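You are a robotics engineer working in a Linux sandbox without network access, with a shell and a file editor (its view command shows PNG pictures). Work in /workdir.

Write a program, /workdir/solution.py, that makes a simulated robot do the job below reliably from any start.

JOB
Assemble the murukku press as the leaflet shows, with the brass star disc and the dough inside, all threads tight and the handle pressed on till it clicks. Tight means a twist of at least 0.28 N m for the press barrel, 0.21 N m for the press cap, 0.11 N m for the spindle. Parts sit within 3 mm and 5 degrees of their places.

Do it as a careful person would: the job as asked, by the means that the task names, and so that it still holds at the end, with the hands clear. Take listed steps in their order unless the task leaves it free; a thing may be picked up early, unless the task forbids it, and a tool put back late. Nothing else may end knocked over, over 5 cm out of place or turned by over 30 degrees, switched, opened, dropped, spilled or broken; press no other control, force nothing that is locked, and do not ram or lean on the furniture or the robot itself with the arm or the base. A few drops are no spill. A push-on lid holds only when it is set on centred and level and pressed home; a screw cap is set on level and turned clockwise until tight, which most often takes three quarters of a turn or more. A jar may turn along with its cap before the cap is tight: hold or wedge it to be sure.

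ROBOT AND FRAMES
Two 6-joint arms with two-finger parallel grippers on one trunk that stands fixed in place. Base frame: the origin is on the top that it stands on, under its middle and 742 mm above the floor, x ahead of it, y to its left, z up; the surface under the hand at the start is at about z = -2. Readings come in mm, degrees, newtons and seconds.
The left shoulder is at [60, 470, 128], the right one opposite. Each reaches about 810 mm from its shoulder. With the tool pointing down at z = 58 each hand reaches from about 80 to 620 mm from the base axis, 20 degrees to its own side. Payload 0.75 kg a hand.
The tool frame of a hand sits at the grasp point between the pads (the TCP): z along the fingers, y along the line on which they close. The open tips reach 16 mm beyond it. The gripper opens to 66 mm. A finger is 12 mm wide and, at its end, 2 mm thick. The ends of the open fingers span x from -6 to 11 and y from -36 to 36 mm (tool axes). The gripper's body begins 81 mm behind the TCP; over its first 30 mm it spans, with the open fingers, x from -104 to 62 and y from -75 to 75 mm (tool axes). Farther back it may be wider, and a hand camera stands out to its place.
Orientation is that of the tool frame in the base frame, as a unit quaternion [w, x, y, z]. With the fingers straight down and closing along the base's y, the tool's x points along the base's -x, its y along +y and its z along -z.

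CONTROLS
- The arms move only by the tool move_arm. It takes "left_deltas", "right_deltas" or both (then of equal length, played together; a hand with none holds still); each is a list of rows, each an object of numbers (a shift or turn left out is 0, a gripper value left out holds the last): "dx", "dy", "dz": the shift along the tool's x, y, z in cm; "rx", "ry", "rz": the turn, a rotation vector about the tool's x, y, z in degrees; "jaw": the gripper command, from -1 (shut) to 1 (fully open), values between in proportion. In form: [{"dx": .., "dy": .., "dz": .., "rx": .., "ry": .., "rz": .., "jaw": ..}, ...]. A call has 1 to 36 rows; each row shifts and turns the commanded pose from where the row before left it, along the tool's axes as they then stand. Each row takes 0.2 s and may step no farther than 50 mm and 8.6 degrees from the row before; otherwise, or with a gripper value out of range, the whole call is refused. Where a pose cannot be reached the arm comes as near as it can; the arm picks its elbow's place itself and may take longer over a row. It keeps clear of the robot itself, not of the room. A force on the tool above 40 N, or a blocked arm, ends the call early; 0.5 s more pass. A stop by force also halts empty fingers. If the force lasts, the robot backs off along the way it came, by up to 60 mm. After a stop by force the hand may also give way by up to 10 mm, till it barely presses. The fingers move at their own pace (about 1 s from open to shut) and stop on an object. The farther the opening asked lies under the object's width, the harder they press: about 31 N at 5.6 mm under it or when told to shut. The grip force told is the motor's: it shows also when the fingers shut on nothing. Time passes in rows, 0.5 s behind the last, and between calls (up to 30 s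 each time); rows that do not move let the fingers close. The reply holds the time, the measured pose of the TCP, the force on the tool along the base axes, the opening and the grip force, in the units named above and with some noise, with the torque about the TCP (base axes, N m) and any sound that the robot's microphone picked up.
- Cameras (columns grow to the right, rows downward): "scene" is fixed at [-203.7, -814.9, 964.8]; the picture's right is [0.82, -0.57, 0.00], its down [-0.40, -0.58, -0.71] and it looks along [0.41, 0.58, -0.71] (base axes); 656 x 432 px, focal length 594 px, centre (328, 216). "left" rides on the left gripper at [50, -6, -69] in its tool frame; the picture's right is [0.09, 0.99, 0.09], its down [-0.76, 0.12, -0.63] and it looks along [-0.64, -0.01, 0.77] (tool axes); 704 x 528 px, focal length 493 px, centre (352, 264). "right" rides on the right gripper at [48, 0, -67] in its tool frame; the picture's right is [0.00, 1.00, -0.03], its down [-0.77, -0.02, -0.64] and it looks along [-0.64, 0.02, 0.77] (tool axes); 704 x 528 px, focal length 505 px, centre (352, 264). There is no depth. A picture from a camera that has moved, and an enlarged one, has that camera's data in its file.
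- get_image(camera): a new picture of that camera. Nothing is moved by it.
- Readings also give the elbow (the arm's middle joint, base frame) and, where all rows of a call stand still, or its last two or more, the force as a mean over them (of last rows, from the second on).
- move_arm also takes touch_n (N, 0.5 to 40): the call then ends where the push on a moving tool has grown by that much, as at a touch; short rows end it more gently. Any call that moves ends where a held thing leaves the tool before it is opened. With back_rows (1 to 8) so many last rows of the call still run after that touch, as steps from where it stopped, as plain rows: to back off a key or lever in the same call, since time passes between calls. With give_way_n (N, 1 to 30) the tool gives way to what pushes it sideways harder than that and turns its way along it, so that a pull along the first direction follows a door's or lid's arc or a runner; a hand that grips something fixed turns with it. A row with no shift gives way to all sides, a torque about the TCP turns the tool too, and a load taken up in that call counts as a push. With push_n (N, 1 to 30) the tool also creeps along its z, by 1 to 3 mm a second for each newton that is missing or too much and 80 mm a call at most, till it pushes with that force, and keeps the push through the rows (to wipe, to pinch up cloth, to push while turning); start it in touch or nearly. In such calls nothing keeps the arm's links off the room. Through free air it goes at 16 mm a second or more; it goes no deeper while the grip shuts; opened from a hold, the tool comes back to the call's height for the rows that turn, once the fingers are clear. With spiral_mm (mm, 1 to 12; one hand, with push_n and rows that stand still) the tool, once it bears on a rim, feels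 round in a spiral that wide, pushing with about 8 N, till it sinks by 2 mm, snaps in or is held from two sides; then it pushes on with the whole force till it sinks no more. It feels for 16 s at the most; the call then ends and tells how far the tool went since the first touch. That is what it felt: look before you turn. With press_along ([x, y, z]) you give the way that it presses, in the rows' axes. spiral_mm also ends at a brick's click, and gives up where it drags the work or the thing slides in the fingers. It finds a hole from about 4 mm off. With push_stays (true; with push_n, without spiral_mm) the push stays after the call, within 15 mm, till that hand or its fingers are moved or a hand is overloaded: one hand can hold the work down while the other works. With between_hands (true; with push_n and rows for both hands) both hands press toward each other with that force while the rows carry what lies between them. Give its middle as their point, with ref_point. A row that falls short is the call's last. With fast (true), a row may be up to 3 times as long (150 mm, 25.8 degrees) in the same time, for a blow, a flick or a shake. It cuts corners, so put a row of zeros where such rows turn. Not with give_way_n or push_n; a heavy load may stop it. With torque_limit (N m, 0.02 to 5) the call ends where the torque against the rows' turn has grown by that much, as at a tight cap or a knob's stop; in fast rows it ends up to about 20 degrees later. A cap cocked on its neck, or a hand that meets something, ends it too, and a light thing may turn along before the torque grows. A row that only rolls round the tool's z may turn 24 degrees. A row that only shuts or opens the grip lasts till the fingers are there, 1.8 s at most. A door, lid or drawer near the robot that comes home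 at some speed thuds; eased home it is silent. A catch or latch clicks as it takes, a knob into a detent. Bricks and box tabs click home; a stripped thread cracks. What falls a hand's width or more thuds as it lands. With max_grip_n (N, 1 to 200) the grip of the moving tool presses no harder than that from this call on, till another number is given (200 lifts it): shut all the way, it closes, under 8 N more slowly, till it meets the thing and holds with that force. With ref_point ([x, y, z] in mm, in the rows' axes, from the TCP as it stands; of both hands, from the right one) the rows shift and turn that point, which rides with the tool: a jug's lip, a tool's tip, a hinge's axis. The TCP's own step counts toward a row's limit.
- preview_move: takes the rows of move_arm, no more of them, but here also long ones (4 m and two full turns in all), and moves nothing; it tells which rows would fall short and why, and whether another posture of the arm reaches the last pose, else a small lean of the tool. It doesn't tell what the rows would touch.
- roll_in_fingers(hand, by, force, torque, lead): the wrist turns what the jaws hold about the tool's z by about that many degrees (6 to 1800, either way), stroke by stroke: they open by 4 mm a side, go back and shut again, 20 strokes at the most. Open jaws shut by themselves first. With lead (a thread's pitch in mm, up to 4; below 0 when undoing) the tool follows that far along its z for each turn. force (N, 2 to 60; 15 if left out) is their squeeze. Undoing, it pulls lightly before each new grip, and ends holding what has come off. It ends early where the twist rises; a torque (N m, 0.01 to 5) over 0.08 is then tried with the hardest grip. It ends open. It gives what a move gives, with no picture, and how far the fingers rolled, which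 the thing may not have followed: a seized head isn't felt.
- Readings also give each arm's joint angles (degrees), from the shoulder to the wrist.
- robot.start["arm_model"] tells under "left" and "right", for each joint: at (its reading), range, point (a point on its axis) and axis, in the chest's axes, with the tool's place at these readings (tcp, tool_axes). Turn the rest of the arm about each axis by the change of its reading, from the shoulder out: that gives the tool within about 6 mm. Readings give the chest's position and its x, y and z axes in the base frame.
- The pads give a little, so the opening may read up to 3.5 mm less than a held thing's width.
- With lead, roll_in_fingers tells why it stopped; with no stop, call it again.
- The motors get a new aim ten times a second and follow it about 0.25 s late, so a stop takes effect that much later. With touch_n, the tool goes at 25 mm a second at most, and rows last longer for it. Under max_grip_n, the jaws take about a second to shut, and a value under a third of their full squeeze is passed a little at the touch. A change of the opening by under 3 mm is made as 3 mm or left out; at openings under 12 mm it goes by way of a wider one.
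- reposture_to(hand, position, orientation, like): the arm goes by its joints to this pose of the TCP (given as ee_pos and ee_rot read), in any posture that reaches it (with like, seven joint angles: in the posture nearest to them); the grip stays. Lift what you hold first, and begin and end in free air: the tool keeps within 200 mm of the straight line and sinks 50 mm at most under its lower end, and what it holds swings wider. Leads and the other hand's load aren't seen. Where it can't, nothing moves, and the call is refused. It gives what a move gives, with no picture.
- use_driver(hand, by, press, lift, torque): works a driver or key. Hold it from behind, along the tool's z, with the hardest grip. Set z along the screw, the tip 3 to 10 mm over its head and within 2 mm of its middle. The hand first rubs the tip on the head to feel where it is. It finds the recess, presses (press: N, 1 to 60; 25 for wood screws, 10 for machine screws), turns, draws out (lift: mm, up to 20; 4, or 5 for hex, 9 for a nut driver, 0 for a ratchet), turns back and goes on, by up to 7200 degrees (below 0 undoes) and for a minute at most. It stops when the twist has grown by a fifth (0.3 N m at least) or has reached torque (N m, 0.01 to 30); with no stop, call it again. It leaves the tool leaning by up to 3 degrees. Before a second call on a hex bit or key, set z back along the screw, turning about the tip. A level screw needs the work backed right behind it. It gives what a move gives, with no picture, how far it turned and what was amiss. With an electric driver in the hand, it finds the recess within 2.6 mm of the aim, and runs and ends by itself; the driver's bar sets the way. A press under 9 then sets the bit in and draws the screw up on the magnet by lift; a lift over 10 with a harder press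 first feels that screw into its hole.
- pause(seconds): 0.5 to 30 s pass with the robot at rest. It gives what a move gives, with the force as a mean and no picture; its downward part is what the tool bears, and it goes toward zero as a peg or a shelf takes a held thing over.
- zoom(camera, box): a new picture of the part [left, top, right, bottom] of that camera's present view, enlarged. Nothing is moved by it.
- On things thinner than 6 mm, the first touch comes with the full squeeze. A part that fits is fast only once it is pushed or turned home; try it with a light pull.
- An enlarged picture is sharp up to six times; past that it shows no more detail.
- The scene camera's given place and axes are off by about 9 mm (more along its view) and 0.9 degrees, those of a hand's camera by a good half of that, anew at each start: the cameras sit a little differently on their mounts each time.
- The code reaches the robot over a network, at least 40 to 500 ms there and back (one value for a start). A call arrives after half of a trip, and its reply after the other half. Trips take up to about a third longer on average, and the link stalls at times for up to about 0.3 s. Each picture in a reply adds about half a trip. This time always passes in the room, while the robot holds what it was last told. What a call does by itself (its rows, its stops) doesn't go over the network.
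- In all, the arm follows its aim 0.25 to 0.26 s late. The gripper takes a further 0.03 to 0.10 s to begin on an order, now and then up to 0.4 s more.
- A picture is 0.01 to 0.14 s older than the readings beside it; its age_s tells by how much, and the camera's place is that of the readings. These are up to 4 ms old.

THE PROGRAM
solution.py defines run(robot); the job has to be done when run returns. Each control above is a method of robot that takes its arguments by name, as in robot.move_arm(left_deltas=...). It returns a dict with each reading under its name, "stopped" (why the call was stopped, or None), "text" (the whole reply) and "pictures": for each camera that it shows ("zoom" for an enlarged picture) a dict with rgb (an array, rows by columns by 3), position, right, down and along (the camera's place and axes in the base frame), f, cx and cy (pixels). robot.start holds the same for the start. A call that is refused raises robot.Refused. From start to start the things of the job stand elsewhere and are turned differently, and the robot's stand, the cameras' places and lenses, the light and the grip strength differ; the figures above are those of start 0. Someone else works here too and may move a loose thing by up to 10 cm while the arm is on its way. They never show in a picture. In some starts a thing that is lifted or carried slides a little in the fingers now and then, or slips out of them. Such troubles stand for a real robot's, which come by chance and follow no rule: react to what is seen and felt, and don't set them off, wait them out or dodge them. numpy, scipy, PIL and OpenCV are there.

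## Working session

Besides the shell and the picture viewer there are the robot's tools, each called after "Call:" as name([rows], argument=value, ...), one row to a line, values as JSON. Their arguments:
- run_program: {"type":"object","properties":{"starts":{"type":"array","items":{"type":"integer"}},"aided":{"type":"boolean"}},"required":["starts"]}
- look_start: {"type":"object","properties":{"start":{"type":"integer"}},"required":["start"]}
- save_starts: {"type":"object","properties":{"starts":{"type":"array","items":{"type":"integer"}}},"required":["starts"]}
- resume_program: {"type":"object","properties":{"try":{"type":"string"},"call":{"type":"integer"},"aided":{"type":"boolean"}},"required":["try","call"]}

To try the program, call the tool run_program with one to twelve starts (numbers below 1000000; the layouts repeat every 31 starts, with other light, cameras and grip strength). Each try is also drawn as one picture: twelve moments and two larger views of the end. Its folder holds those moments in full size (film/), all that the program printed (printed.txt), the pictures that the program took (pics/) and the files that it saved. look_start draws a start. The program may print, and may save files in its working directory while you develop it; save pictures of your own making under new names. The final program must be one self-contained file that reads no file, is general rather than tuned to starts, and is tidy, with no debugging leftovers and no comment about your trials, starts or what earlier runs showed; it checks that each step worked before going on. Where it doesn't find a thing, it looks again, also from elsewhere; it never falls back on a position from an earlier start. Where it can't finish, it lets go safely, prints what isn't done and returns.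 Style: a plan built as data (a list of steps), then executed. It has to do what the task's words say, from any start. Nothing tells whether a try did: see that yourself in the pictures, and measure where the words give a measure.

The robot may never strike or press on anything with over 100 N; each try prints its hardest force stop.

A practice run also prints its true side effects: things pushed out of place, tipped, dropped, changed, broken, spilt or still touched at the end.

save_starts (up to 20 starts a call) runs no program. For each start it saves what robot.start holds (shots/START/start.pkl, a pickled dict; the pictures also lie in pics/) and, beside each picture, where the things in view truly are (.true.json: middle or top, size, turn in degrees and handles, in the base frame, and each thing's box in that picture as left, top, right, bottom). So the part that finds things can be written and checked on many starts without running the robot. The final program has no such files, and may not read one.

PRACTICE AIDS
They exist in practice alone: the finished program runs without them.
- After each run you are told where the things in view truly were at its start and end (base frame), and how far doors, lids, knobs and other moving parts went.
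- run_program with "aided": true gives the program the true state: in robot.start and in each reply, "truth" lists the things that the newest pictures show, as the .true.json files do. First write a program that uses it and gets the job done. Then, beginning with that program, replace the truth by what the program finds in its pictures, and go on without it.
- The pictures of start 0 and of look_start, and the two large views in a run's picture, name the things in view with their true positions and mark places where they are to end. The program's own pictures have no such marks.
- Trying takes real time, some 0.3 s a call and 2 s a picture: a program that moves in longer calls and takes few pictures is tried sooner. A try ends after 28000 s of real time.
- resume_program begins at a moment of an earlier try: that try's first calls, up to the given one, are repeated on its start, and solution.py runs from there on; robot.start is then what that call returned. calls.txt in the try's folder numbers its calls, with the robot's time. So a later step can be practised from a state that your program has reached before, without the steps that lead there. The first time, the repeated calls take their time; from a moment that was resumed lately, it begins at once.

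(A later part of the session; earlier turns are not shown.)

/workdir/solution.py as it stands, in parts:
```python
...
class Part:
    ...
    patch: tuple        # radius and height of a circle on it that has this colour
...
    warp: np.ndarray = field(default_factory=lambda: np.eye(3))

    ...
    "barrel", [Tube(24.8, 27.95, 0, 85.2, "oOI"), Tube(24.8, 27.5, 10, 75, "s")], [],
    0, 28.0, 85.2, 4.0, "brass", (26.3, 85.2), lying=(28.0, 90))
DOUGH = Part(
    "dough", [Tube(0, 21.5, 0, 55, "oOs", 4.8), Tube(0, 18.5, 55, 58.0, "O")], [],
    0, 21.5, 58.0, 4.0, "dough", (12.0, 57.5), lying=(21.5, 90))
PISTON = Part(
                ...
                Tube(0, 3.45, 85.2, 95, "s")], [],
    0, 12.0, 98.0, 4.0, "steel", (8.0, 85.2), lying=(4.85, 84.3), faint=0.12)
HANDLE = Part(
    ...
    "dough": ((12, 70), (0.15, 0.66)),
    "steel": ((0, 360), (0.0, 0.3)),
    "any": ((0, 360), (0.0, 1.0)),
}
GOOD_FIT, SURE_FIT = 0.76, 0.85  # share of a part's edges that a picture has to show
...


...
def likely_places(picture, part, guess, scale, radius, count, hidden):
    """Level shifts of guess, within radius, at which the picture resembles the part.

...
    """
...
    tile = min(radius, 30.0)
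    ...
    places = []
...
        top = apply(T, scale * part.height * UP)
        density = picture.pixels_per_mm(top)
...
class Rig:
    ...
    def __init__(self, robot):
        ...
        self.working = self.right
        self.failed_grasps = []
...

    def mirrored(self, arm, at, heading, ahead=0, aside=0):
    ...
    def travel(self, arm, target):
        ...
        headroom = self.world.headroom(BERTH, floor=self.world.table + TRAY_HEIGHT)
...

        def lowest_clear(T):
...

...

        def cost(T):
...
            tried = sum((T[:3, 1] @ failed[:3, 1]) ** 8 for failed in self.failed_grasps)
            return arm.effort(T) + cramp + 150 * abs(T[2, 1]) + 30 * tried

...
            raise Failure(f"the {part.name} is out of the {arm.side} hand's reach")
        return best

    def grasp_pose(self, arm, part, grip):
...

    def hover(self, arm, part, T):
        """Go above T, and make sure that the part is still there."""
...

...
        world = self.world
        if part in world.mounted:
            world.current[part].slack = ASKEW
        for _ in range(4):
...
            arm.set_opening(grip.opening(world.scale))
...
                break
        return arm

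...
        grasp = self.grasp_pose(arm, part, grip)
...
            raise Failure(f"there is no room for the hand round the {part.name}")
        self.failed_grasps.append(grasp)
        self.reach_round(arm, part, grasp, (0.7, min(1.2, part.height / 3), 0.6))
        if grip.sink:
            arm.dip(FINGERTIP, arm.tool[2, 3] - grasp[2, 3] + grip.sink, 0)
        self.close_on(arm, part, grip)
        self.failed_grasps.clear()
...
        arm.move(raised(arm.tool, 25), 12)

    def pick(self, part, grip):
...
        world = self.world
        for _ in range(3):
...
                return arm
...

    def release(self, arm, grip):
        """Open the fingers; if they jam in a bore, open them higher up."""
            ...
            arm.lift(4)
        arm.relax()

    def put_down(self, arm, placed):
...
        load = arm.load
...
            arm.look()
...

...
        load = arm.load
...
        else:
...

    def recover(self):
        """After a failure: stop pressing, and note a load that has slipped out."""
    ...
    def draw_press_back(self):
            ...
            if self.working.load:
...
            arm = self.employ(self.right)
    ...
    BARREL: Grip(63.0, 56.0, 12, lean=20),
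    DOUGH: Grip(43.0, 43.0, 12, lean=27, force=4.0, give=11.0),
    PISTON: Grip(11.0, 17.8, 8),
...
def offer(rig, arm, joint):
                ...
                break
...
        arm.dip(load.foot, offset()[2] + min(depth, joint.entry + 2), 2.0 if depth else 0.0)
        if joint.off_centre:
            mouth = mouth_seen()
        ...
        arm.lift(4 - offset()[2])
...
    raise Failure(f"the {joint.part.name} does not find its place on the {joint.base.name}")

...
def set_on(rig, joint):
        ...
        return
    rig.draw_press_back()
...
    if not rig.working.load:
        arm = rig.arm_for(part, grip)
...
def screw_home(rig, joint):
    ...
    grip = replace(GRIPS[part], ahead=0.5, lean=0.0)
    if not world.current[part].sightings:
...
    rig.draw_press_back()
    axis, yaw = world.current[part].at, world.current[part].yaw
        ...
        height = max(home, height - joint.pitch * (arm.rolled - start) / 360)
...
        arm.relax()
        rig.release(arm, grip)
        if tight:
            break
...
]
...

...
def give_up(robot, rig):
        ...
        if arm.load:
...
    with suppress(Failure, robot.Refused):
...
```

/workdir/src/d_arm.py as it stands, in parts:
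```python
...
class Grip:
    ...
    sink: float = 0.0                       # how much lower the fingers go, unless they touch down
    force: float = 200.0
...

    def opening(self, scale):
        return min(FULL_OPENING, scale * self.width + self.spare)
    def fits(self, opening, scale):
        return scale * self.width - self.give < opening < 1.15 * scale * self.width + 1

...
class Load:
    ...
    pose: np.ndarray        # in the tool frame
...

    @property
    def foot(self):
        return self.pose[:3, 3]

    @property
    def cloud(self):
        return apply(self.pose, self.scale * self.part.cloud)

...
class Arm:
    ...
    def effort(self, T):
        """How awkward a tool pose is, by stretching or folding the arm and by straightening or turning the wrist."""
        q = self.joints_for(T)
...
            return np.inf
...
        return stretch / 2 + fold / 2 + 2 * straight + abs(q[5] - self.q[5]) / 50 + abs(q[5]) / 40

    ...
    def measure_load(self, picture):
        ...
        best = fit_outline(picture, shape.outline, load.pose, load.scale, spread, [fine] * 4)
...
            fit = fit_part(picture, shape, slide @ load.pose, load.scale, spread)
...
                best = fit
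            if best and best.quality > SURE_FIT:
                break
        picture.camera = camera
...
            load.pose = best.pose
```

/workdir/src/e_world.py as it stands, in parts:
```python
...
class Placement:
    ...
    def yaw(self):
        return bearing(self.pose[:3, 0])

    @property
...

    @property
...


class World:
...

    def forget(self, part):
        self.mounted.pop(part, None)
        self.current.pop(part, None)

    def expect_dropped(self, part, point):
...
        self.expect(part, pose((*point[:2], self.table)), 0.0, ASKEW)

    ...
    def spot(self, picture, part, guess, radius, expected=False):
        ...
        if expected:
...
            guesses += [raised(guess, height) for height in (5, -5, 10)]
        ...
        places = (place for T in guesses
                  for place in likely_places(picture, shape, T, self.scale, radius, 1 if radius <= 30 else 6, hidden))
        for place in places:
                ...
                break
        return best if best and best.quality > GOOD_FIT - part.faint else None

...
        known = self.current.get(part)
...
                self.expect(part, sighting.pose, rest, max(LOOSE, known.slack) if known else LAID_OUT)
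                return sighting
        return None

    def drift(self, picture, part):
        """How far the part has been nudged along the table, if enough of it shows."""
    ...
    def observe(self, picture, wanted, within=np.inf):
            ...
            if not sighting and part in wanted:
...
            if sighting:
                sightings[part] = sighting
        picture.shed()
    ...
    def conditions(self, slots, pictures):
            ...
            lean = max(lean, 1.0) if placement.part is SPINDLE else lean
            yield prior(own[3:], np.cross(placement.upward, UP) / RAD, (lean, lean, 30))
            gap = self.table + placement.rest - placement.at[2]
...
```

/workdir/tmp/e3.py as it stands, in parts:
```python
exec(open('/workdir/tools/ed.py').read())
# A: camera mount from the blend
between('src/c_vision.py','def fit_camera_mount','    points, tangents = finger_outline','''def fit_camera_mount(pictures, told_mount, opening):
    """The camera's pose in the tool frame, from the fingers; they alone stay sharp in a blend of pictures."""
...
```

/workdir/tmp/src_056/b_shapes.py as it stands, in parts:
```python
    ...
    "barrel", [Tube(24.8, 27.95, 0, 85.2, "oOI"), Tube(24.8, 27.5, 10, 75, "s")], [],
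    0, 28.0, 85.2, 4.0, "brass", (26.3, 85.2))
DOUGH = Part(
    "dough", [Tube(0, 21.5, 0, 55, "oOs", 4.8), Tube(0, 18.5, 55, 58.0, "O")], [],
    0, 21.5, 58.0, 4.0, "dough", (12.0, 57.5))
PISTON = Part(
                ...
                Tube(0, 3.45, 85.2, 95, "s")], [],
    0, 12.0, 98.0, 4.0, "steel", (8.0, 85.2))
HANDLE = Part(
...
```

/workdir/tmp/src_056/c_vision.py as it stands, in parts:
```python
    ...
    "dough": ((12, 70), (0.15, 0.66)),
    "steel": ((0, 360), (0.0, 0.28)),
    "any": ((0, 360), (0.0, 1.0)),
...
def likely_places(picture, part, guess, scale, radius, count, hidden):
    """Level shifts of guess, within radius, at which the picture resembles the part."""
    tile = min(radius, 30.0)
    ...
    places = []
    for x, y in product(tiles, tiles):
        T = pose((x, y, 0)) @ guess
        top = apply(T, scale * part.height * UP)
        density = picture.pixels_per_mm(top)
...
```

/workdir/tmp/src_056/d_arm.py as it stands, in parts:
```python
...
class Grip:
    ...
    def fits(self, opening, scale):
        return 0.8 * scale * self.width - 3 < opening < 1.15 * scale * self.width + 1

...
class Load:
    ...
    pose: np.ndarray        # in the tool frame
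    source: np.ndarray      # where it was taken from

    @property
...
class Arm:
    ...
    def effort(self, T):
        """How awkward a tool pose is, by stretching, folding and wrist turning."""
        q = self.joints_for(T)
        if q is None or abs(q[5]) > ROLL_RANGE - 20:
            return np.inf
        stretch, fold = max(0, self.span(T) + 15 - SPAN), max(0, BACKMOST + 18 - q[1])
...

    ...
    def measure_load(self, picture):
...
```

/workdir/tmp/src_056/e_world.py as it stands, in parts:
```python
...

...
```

View /workdir/tmp/m.png

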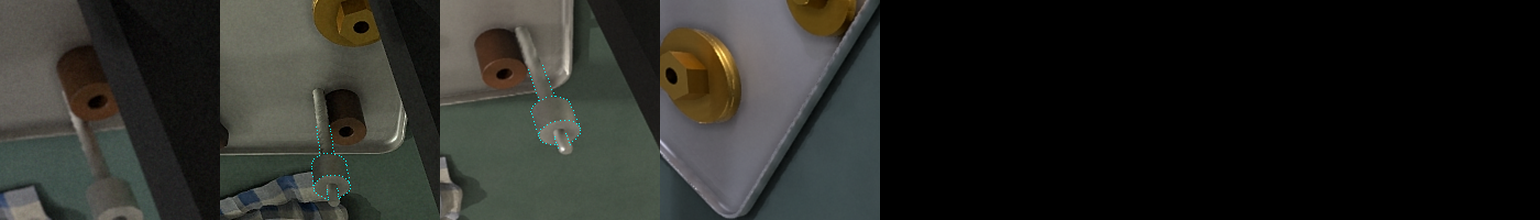

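```bash
cd /workdir && cp -r src tmp/src_056 && cat > tmp/e.py <<'EOF'
exec(open('tools/ed.py').read())
B,C,D,E,G,H,I=('src/'+n+'.py' for n in ('b_shapes','c_vision','d_arm','e_world','g_rig','h_steps','i_plan'))
sub(B,"""    warp: np.ndarray""","""    lying: tuple = ()   # height of its origin and its tilt when it has toppled, if it is tall enough for that
    faint: float = 0.0  # share of its edges that may fade into a steel tray
    warp: np.ndarray""")
sub(B,'"brass", (26.3, 85.2))','"brass", (26.3, 85.2), lying=(28.0, 90))')
sub(B,'"dough", (12.0, 57.5))','"dough", (12.0, 57.5), lying=(21.5, 90))')
sub(B,'"steel", (8.0, 85.2))','"steel", (8.0, 85.2), lying=(4.85, 84.3), faint=0.12)')
sub(C,'"steel": ((0, 360), (0.0, 0.28))','"steel": ((0, 360), (0.0, 0.3))')
sub(C,'''resembles the part."""''','''resembles the part.

    A toppled part that is sought far and wide may point any way.
    """
    turns = range(0, 360, 10) if count > 1 and tilt_of(guess) > TOPPLED else [0]''')
sub(C,"""    for x, y in product(tiles, tiles):
        T = pose((x, y, 0)) @ guess
""","""    for x, y, turn in product(tiles, tiles, turns):
        T = nudged(guess, (x, y, 0, 0, 0, turn))
""")
sub(C,"""has to show
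""","""has to show
TOPPLED = 60.0                   # degrees of tilt
""")
sub(D,"""    force: float = 200.0

    def opening""","""    force: float = 200.0
    give: float = 3.5                       # how much narrower it may read when it is squeezed

    def opening""")
sub(D,"0.8 * scale * self.width - 3 < opening","scale * self.width - self.give < opening")
sub(D,"""    source: np.ndarray      # where it was taken from
""","""    doubtful: bool = False  # whether it may sit otherwise than that
""")
sub(D,"""        if q is None or abs(q[5]) > ROLL_RANGE - 20:
            return np.inf
        stretch, fold = max(0, self.span(T) + 15 - SPAN), max(0, BACKMOST + 18 - q[1])
        return stretch / 2 + fold / 2 + abs""","""        if q is None or abs(q[5]) > ROLL_RANGE - 20 or tilt_of(T) < 110:
            return np.inf
        stretch, fold, straight = np.maximum(0, [self.span(T) + 15 - SPAN, BACKMOST + 18 - q[1], 20 - q[4]])
        return stretch / 2 + fold / 2 + 2 * straight + abs""")
sub(D,'by stretching, folding and wrist turning.','by stretching or folding the arm and by straightening or turning the wrist.')
between(D,"        for swing, ahead, down in product(",None,'''        for cant, swing, ahead, down in product((0, 8, -8), (0, 7, -7, 14, -14, 21, -21), (0, 5, -5), (0, 5, -5, 10)):
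            slide = pose(FINGERTIP + (ahead, 0, down), (cant, swing, 0)) @ pose(-FINGERTIP)
            fit = fit_part(picture, shape, slide @ load.pose, load.scale, spread)
            to_beat = max(best.quality + 0.03 if best else 0, 0.78 if cant or swing else 0)
            if fit and fit.quality > to_beat:
                best = fit
            if best and best.quality > SURE_FIT:
                break
        picture.camera = camera
        load.doubtful = not best or best.quality < 0.68 - load.part.faint / 2
        if not load.doubtful:
            load.pose = best.pose


''')
sub(E,"""        return bearing(self.pose[:3, 0])
""",'''        return bearing(self.pose[:3, 0])

    @property
    def toppled(self):
        return bool(self.part.lying) and tilt_of(self.pose) > TOPPLED

    @property
    def upward(self):
        """The direction on the part that should point up."""
        return (self.pose @ pose(turn=(0, -self.part.lying[1] if self.toppled else 0, 0)))[:3, 2]
''')
sub(E,"np.cross(placement.pose[:3, 2], UP)","np.cross(placement.upward, UP)")
sub(E,"""            shape = replace(part, colour="any")""","""            shape = part if part.faint else replace(part, colour="any")""")
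sub(E,"1 if radius <= 30 else 3, hidden","1 if radius <= 30 else 6, hidden")
sub(E,"best.quality > GOOD_FIT else None","best.quality > GOOD_FIT - part.faint else None")
between(E,"    def discover(","    def drift(",'''    def discover(self, picture, part):
        """A full sighting of the part anywhere apart from the others, which begins a new placement; or None."""
        known = self.current.get(part)
        others = [other.at for other in self.current.values() if other is not known]
        stances = [(known.rest if known and not known.toppled else part.rest, 0)]
        if known and part.lying and part not in self.mounted:
            stances.append((self.scale * part.lying[0] + 2, part.lying[1]))
        for rest, tilt in stances:
            sighting = self.spot(picture, part, pose((300, 0, self.table + rest), (0, tilt, 0)), 510)
            if (sighting and min(sighting.in_view, sighting.quality) > 0.7
                    and all(np.linalg.norm(at - sighting.pose[:3, 3]) > 25 for at in others)):
                self.expect(part, sighting.pose, rest, max(LOOSE, known.slack) if known else LAID_OUT)
                return sighting
        return None

''')
between(E,"                rest = known.rest if known else part.rest\n","            if sighting:\n                sightings[part]","                sighting = self.discover(picture, part)\n")

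sub(G,"""        self.failed_grasps = []
""","""        self.failed_grasps = []
        self.vacant = {}    # the poses from which parts have been taken, where they stood freely
""")
between(G,"    def grasp_pose(","    def hover(",'''    def easiest(self, arm, part, poses):
        """Of these tool poses at the part, an untried one with level jaws, room round the hand and little effort."""
        cloud = arm.cloud
        headrooms = {berth: self.world.headroom(berth, but=part) for berth in np.arange(CELL, BERTH + 1, CELL)}

        def cost(T):
            cramp = CELL * sum(room(apply(T, cloud)) < berth for berth, room in headrooms.items())
            tried = sum((T[:3, 1] @ failed[:3, 1]) ** 8 for failed in self.failed_grasps)
            return arm.effort(T) + cramp + 150 * abs(T[2, 1]) + 30 * tried

        best = min(poses, key=cost)
        if not arm.reaches(best):
            raise Failure(f"the {part.name} is out of the {arm.side} hand's reach")
        return best

    def grasp_pose(self, arm, part, grip):
        return self.easiest(arm, part, grip.tool_poses(self.world.current[part].pose, self.world.scale))

''')
sub(G,"""        cloud = np.concatenate([hand_cloud(arm.opening)] + ([arm.load.cloud] if arm.load else []))
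        droop = arm.load.grip.aside / 2 if arm.load else 0
""","""        cloud, droop = arm.cloud, arm.load.grip.aside / 2 if arm.load else 0
""")
sub(D,"""    @property
    def camera_mount(self):""",'''    @property
    def cloud(self):
        """Points on the hand and its load, in the tool frame."""
        return np.concatenate([hand_cloud(self.opening)] + ([self.load.cloud] if self.load else []))

    @property
    def camera_mount(self):''')
between(G,"    def pick(","    def release(",'''    def locate(self, part, grip):
        """Look at the part from above until it is where it was last seen; returns the arm that can take it."""
        world = self.world
        if part in world.mounted:
            world.current[part].slack = ASKEW
        for _ in range(4):
            believed, top = world.current[part], world.top_of(part)
            arm, at = self.employ(self.arm_for(part, grip)), believed.at
            arm.set_opening(grip.opening(world.scale))
            T = pointing_down(top, arm.outward(top)) if believed.toppled else self.grasp_pose(arm, part, grip)
            if flat_distance(self.find(arm, part, at_height(T, top[2] + FINGERTIP[2] + CLEARANCE + 10)), at) < 6:
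                break
        return arm

    def take(self, arm, part, grip):
        """Grasp a part that has been located, and lift it."""
        world, placement = self.world, self.world.current[part]
        grasp = self.grasp_pose(arm, part, grip)
        if part not in world.mounted and world.headroom(CELL, but=part)(apply(grasp, arm.cloud)) < -20:
            raise Failure(f"there is no room for the hand round the {part.name}")
        self.failed_grasps.append(grasp)
        self.reach_round(arm, part, grasp, (0.7, min(1.2, part.height / 3), 0.6))
        if grip.sink:
            arm.dip(FINGERTIP, arm.tool[2, 3] - grasp[2, 3] + grip.sink, 0)
        self.close_on(arm, part, grip)
        self.failed_grasps.clear()
        if part not in (DISC, SPINDLE, *world.mounted) and not placement.toppled:
            self.vacant.setdefault(part, placement.pose)
        world.forget(part)
        arm.load = Load(part, grip, world.scale, inverse(arm.tool) @ placement.pose)
        arm.move(raised(arm.tool, 25), 12)

    def pick(self, part, grip):
        """Take the part, after standing it up if it has toppled; returns the arm that holds it."""
        world = self.world
        for _ in range(3):
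            arm = self.locate(part, grip)
            if not world.current[part].toppled:
                self.take(arm, part, grip)
                return arm
            lying = world.current[part].pose
            aslant = [replace(grip, lean=lean, behind=-lean / 15) for lean in (50, -50, -65)]
            self.take(arm, part, min(aslant, key=lambda option: min(
                map(arm.effort, option.tool_poses(lying, world.scale))) - option.lean / 10))
            self.put_aside(arm)
        raise Failure(f"the {part.name} does not stay standing")

''')
between(G,"    def put_down(","    def recover(",'''    def put_down(self, arm, placed):
        """Set the load down at this pose; one that could topple is measured and levelled first."""
        load = arm.load
        self.travel(arm, placed @ inverse(load.pose))
        if load.part.lying:
            arm.look()
        T = placed @ inverse(load.pose)
        arm.move(raised(T, 7 if load.part.lying else 3), 6)
        if load.part.lying:
            arm.settle(T, load.foot, (3.0, 2.0, 1.0), above=5.0)
        arm.dip(load.foot, arm.tool[2, 3] - T[2, 3], 0)
        self.release(arm, load.grip)

    def put_aside(self, arm):
        """Stand the load where it or another part has stood."""
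        load = arm.load
        if load.part.lying or load.part not in self.vacant:
            places = [place @ spun(a) for place in self.vacant.values() for a in range(0, 360, 15)
                      if flat_distance(place[:3, 3], self.site) > 130]
        else:
            places = [self.vacant[load.part]]
        self.put_down(arm, self.easiest(arm, load.part, [place @ inverse(load.pose) for place in places]) @ load.pose)

''')
sub(G,"self.put_down(self.working, self.working.load.source)","self.put_aside(self.working)")
sub(I,"rig.put_down(arm, arm.load.source)","rig.put_aside(arm)")
sub(I,"ATTEMPTS = 6","ATTEMPTS = 8")
sub(E,'''    def expect_dropped(self, part, point):
        """The part has fallen to the table from this point."""
        self.mounted.pop(part, None)
''','''    def forget(self, part):
        self.mounted.pop(part, None)
        self.current.pop(part, None)

    def expect_dropped(self, part, point):
        """The part has fallen to the table from this point."""
        self.forget(part)
''')
sub(H,"lean=27, force=4.0)","lean=27, force=4.0, give=11.0)")
sub(H,"""                break
        arm.dip(load.foot, offset()""","""                break
        if load.doubtful:
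            raise Failure(f"the {joint.part.name} sits askew in the fingers")
        arm.dip(load.foot, offset()""")
sub(H,"""    raise Failure(f"the {joint.part.name} does not find""","""    load.doubtful |= joint.tries > 1
    raise Failure(f"the {joint.part.name} does not find""")
sub(H,"""    rig.draw_press_back()
    if not rig.working.load:""","""    rig.draw_press_back()
    if rig.working.load and rig.working.load.doubtful:
        rig.put_aside(rig.working)
    if not rig.working.load:""")
sub(H,"""    if not world.current[part].sightings:
        rig.look_at_press(arm, part)
    rig.draw_press_back()""","""    if not world.current[part].sightings:
        rig.inspect(part, world.mounted[part], world.current[part].at, (0, 50))
    rig.draw_press_back()""")
sub(H,"""        arm.relax()
        rig.release(arm, grip)
        if tight:""","""        world.mounted[part] = (height - world.table) / world.scale
        arm.relax()
        rig.release(arm, grip)
        if tight:""")
EOF
python tmp/e.py && python tools/build.py final && awk 'length>120' solution.py; grep -n "source" src/*.py; tail -c 120 src/d_arm.py | cat -A | tail -4; head -3 src/e_world.py
```

```text
        if not load.doubtful:$
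            load.pose = best.pose$
$
$
# --------------------------------------------------------------------- world

PICTURE_SLACK = np.array([0.3, 0.3, 0.3, 0.06, 0.06, 0.06])     # what the arm's model leaves unexplained
```

```bash
cd /workdir && ls && ls runs | head -80 && wc -l src/*.py && cat tools/devtail.py && cat tools/build.py
```

```text
dev
pics
runs
shots
solution.py
src
start0
tmp
tools
049_start0
049_start13
049_start2
049_start20
049_start26
049_start27
049_start28
049_start29
049_start30
049_start32
049_start4
049_start9
050_start13
050_start2
050_start20
050_start26
050_start30
050_start33
050_start34
050_start35
050_start36
050_start37
050_start38
050_start4
051_start39
051_start40
051_start41
051_start42
051_start43
051_start44
051_start45
051_start46
051_start47
051_start48
051_start49
051_start50
055_start51
055_start52
055_start53
055_start54
055_start55
055_start56
055_start57
055_start58
055_start59
055_start60
055_start61
055_start62
056_start52
056_start53
056_start57
056_start60
056_start61
   125 src/a_head.py
   244 src/b_shapes.py
   241 src/c_vision.py
   419 src/d_arm.py
   277 src/e_world.py
    45 src/f_site.py
   308 src/g_rig.py
   263 src/h_steps.py
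    66 src/i_plan.py
    42 src/kin0.py
    90 src/vis0.py
  2120 total
# ---- development harness
import pickle as _pk, os as _os, sys as _sys, json as _js, time as _tm, traceback as _tb, io as _io
np.set_printoptions(suppress=True, linewidth=200, precision=2)
_LOG = open('log.txt', 'w')
def log(*a):
    print(*a, file=_LOG); _LOG.flush()
exec(open('/workdir/tools/common.py').read())
class Proxy:
    def __init__(s, robot, n=0):
        s.r, s.n, s.start, s.Refused, s.truth, s.t0 = robot, n, robot.start, robot.Refused, {}, _tm.time()
        s.note(robot.start)
    def note(s, o):
        for t in o.get('truth') or []:
            b = s.truth.get(t['name']); held = [TN[a.load.part.name] for a in (RIG[0].arms if RIG else []) if a.load]
            if b and 'centre' in t and t['name'] not in held and np.abs(np.subtract(t['centre'], b['centre'])).max() > 2.5: log('  MOVED', t['name'], b['centre'], t['centre'], t.get('tilt'))
            s.truth[t['name']] = t
    def __getattr__(s, name):
        def call(**kw):
            s.n += 1
            o = getattr(s.r, name)(**kw); s.note(o)
            h = kw.get('hand') or ('left' if 'left_deltas' in kw else 'right')
            opts = {k: (len(v) if k.endswith('deltas') else v) for k, v in kw.items() if k not in ('position', 'orientation', 'like')}
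            if h + '_ee_pos' in o:
                std = ('time', 'left_', 'right_', 'chest', 'left joints allow', 'right joints allow')
                extra = [l for l in o['text'].split('\n') if l and not l.startswith(std)]
                log(f"   #{s.n} t{o['time']:.0f} {name[:6]} {opts} p{o[h+'_ee_pos']} F{o[h+'_contact_force']} M{o[h+'_ft_torque']} o{o[h+'_opening']} g{o[h+'_grip_force']}", 'STOP:' + str(o['stopped']) if o['stopped'] else '', extra or '')
            else: log(f"   #{s.n} {name} {opts}", o.get('text', '')[:200] if name == 'preview_move' else '')
            return o
        return call
_IMS = {}
def _im(f, near):
    f = f if _os.path.exists(f) and f.startswith('/workdir/runs') else _os.path.join(_os.path.dirname(near), _os.path.basename(f))
    o = cv2.imread(f, -1); _IMS[id(o)] = (f, o); return o
class _P(_pk.Pickler):
    def persistent_id(s, o):
        if isinstance(o, Proxy): return ('robot',)
        if isinstance(o, np.ndarray) and o.dtype == np.uint8 and o.size > 100000:
            if id(o) not in _IMS:
                _IMS[id(o)] = (_os.path.abspath(f'im_{len(_IMS)}.png'), o); cv2.imwrite(_IMS[id(o)][0], o)
            return ('image', _IMS[id(o)][0])
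        if isinstance(o, Part) and o in PARTS: return ('part', o.name)
        if isinstance(o, type) and globals().get(o.__name__) is o and o.__module__ == Arm.__module__: return ('class', o.__name__)
def save(rig, name):
    for p in rig.world.placements:
        for x in p.sightings: x.picture.shed()
    n = rig.left.robot.n
    _P(open(f'ck_{n:04d}_{name}.pkl', 'wb')).dump((n, rig)); log('== checkpoint', name, n, 'real %.0f s' % (_tm.time() - rig.left.robot.t0))
def load(f, proxy):
    class U(_pk.Unpickler):
        def persistent_load(s, i): return proxy if i[0] == 'robot' else _im(i[1], f) if i[0] == 'image' else globals()[i[1]] if i[0] == 'class' else next(p for p in PARTS if p.name == i[1])
    n, rig = U(open(f, 'rb')).load()
    if proxy: proxy.n = n
    return rig
_observe = World.observe
def _obs(self, picture, *a, **k):
    n = list(self.placements); t = _tm.process_time(); S = _observe(self, picture, *a, **k)
    log('  seen', ' '.join(f'{p.name}:{v.quality:.2f}/{v.in_view:.1f}' for p, v in S.items()), '| cost %.1f s %.3f table %.1f' % (self.cost, self.scale, self.table), 'new', [p.part.name for p in self.placements if p not in n], 'slack', picture.slack, '%.1fs' % (_tm.process_time() - t))
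    if getattr(picture, 'n', 0) and getattr(RIG[0], 'done', 0):
        if a and a[0] and a[0][0] not in S:
            log('  MISSED', a[0][0].name, picture.n); _MISS.append(1)
            if len(_MISS) < 5: RIG[0].missed = (picture, a[0][0]); save(RIG[0], 'miss'); del RIG[0].missed
        L = picture.arm.load
        overlay(picture, [(p, self.current[p].pose) for p in self.current if p in S or p in (a[0] if a else ())] + ([(L.part, picture.arm.tool @ L.pose)] if L else []), self.scale, 'obs')
    return S
World.observe = _obs
_look = Arm.look
def _lk(self):
    p = _look(self); p.n = self.robot.n; return p
Arm.look = _lk
_settle = Arm.settle
def _st(self, target, point=FINGERTIP, *a, **k):
    n = self.robot.n; r = _settle(self, target, point, *a, **k)
    log('  settled', self.robot.n - n, 'calls, miss', difference(self.tool @ pose(point), target @ pose(point)), 'sag', self.sag); return r
Arm.settle = _st
def report(rig):
    TP = true_poses(list(rig.left.robot.truth.values()))
    for a in rig.arms: log(a.side, a.errors)
    for p in rig.world.current.values(): log(' ', p.part.name, len(p.sightings), p.at, 'tilt %.1f' % tilt_of(p.pose), difference(p.pose, TP[p.part])[:3] if p.part in TP else '')
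def truth(rig, *names):
    for n in names: log('  TRUE', rig.left.robot.truth.get(TN[n]))
def run(robot):
    proxy = Proxy(robot)
    try:
        t0 = robot.start.get('time', 0) or robot.start.get('t', 0)
        if RESUME and 'time' not in robot.start: t0 = robot.pause(seconds=0.5)['time'] - 0.8; _X.append(1)
        rig = load(RESUME[min(RESUME, key=lambda t: abs(t - t0))], proxy) if RESUME and t0 > 1 else Rig(proxy); RIG.append(rig); proxy.n += len(_X)
        if 'script' in globals(): return script(rig)
        for number, step in list(enumerate(PLAN))[getattr(rig, 'done', 0):STOP]:
            log('=====', number, step[0])
            ok = carry_out(proxy, rig, *step); rig.done = number + 1
            if not ok:
                print('Not done:', step[0]); log('GIVE UP'); give_up(proxy, rig); return
            if number == 0: report(rig)
            if proxy.truth or number == 0: save(rig, f's{number}')
        print('ok', proxy.n, 'calls; real %.0f s' % (_tm.time() - proxy.t0))
    except Exception:
        log(_tb.format_exc()); _print(_tb.format_exc()[-300:])
RIG, _MISS, _X = [], [], []
_print = print
def print(*a, **k):
    if 'file' not in k: log('!!', *a)
    _print(*(str(x)[:130] if 'file' not in k else x for x in a), **k)
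_ml = Arm.measure_load
_fp = fit_outline
_FITS = []
def fit_outline(*a, **k):
    f = _fp(*a, **k); _FITS.append(round(f.quality, 2) if f else 0); return f
def _m(self, p):
    _FITS.clear(); b = self.load.pose; r = _ml(self, p); L = self.load
    log('  LOAD', L.part.name, 'foot', L.foot, 'lean', L.pose[:2, 2] / RAD, 'moved', L.foot - b[:3, 3], 'q', _FITS[0], max(_FITS), len(_FITS), 'vs truth', _vs(L.part, self.tool @ L.pose)); return r
Arm.measure_load = _m
def _vs(part, T):
    TP = true_poses(list(RIG[0].left.robot.truth.values()))
    return (apply(T, part.height / 2 * UP) - apply(TP[part], part.height / 2 * UP), RIG[0].left.robot.truth[TN[part.name]]['tilt']) if part in TP else ''
_ins = Rig.inspect
def _i(self, part, h, axis, *a):
    r = _ins(self, part, h, axis, *a); P = self.world.current[part]
    log('  INSPECT', part.name, 'proud %.2f tilt %.1f' % (r, tilt_of(P.pose)), P.at, 'moved', (P.at - axis)[:2], 'vs truth', _vs(part, P.pose), 'tripod yaw', self.left.robot.truth.get('press tripod', {}).get('yaw')); return r
Rig.inspect = _i
_dip = Arm.dip
def _d(self, point, depth, force):
    p = apply(self.tool, point); _dip(self, point, depth, force); log('  DIP %.1f' % depth, apply(self.tool, point) - p)
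Arm.dip = _d
_tw = Arm.twist
_TW = []
def _t(self, seconds=0.0):
    r = _tw(self, seconds); _TW.append(('m%.2f' if seconds else '%.2f') % r); return r
Arm.twist = _t
_tts = turn_to_stop
def turn_to_stop(arm, *a):
    p, r0 = arm.tool[:3, 3], arm.rolled; r = _tts(arm, *a); log('  STROKE', r, '%.0f..%.0f' % (r0, arm.rolled), p, arm.tool[:3, 3] - p, arm.opening, ' '.join(_TW).replace('0.', '.')); _TW.clear(); return r
def overlay(picture, items, s, name):
    im = cv2.resize(picture.rgb, None, fx=1, fy=1)
    for part, T in items: draw(im, picture, part, T, s, r=1)
    cv2.imwrite(f'ov_{picture.n:04d}_{name}.jpg', im[..., ::-1])
def scene(rig, at, half=90):
    r = rig.left.robot; p = Picture(SCENE0[0] if SCENE0 else r.get_image(camera='scene')['pictures']['scene'])
    if not SCENE0: SCENE0.append(dict(rgb=p.rgb, f=p.f, cx=p.centre[0]+.5, cy=p.centre[1]+.5, position=p.eye, right=p.camera[:3,0], down=p.camera[:3,1], along=p.camera[:3,2]))
    c = p.project(np.array(at, float)); h = half * p.pixels_per_mm(np.array(at, float))
    r.zoom(camera='scene', box=[int(max(0, c[0]-1.5*h)), int(max(0, c[1]-h)), int(min(p.rgb.shape[1], c[0]+1.5*h)), int(min(p.rgb.shape[0], c[1]+h))])
SCENE0 = []
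_ls = likeliest_shift
def likeliest_shift(m):
    r = _ls(m)
    if m: log('  LANDED', m[-1], 'next', r[:2])
    return r
_roll = Arm.roll
def _r(self, angle, pace):
    p = self.tool[:3, 3]; _roll(self, angle, pace)
    if self.load and angle: log('  TURNIN', angle, self.tool[:3, 3] - p)
Arm.roll = _r
_note = Proxy.note
_Y = {}
def _n(s, o):
    _note(s, o); T = {t['name']: t for t in o.get('truth') or []}
    for a, b, k in (('press tripod', 'press barrel', 4), ('press barrel', 'press cap', 8), ('press cap', 'spindle', 10)):
        if a in T and b in T and RIG:
            y = T[b]['yaw'] - T[a]['yaw']
            if getattr(RIG[0], 'done', 0) > k and b in _Y and abs(wrapped(y - _Y[b])) > 1.5: log('  TURNED', b, wrapped(y - _Y[b]), 'at', s.n, 'twists', _TW[-2:])
            elif getattr(RIG[0], 'done', 0) > k and b in _Y: continue
            _Y[b] = y
Proxy.note = _n
_drift = World.drift
def _dr(self, picture, part):
    _FITS.clear(); r = _drift(self, picture, part); L = picture.arm.load
    log('  DRIFT', r[:2], _FITS, 'offset', apply(picture.arm.tool, L.foot) - self.top_of(part) - r); return r
World.drift = _dr
_load = load
def load(f, proxy):
    rig = _load(f, proxy)
    if not hasattr(rig, 'site'):
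        rig.site = [p for p in rig.world.placements if p.part is TRIPOD][-1].at.copy()
        for a, p in zip(rig.arms, rig.overview): a.first_picture = p
    return rig
_bf = World.between_fingers
def _b(self, picture, part, guess):
    fit = fit_part(picture, part, guess, self.scale, (3, 3, 1.5, 0.05, 0.05, 5)); r = _bf(self, picture, part, guess)
    log('  BETWEEN', part.name, (fit.pose - guess)[:3, 3] if fit else None, 'q %.2f n %d' % (fit.quality, len(fit.points)) if fit else '', 'in tool', apply(inverse(picture.arm.tool), r + self.scale * GRIPS[part].level * UP))
    if fit: overlay(picture, [(part, fit.pose)], self.scale, 'btw')
    return r
World.between_fingers = _b
import sys,glob
# build.py final | build.py dev [ck=GLOB] [stop=N] [script=FILE]
src=''.join(open(f).read() for f in sorted(glob.glob('/workdir/src/[a-j]_*.py')))
if sys.argv[1]=='final': out=src.rstrip()+'\n'
else:
    o=dict(a.split('=') for a in sys.argv[2:])
    import os,re
    ck={}
    for g in (o['ck'].split(',') if 'ck' in o else []):
        f=glob.glob('/workdir/runs/'+g)[0]; n=int(re.search(r'ck_(\d+)',f)[1])
        ck[[float(l.split()[1]) for l in open(os.path.dirname(f)+'/calls.txt') if l.split()[0]==str(n)][0]]=f
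    out=src+f'\nRESUME={ck!r}\nSTOP={o.get("stop",99)}\n'+open('/workdir/tools/devtail.py').read()+(open(o['script']).read() if 'script' in o else '')
    print(ck)
compile(out,'solution.py','exec');open('/workdir/solution.py','w').write(out)
```

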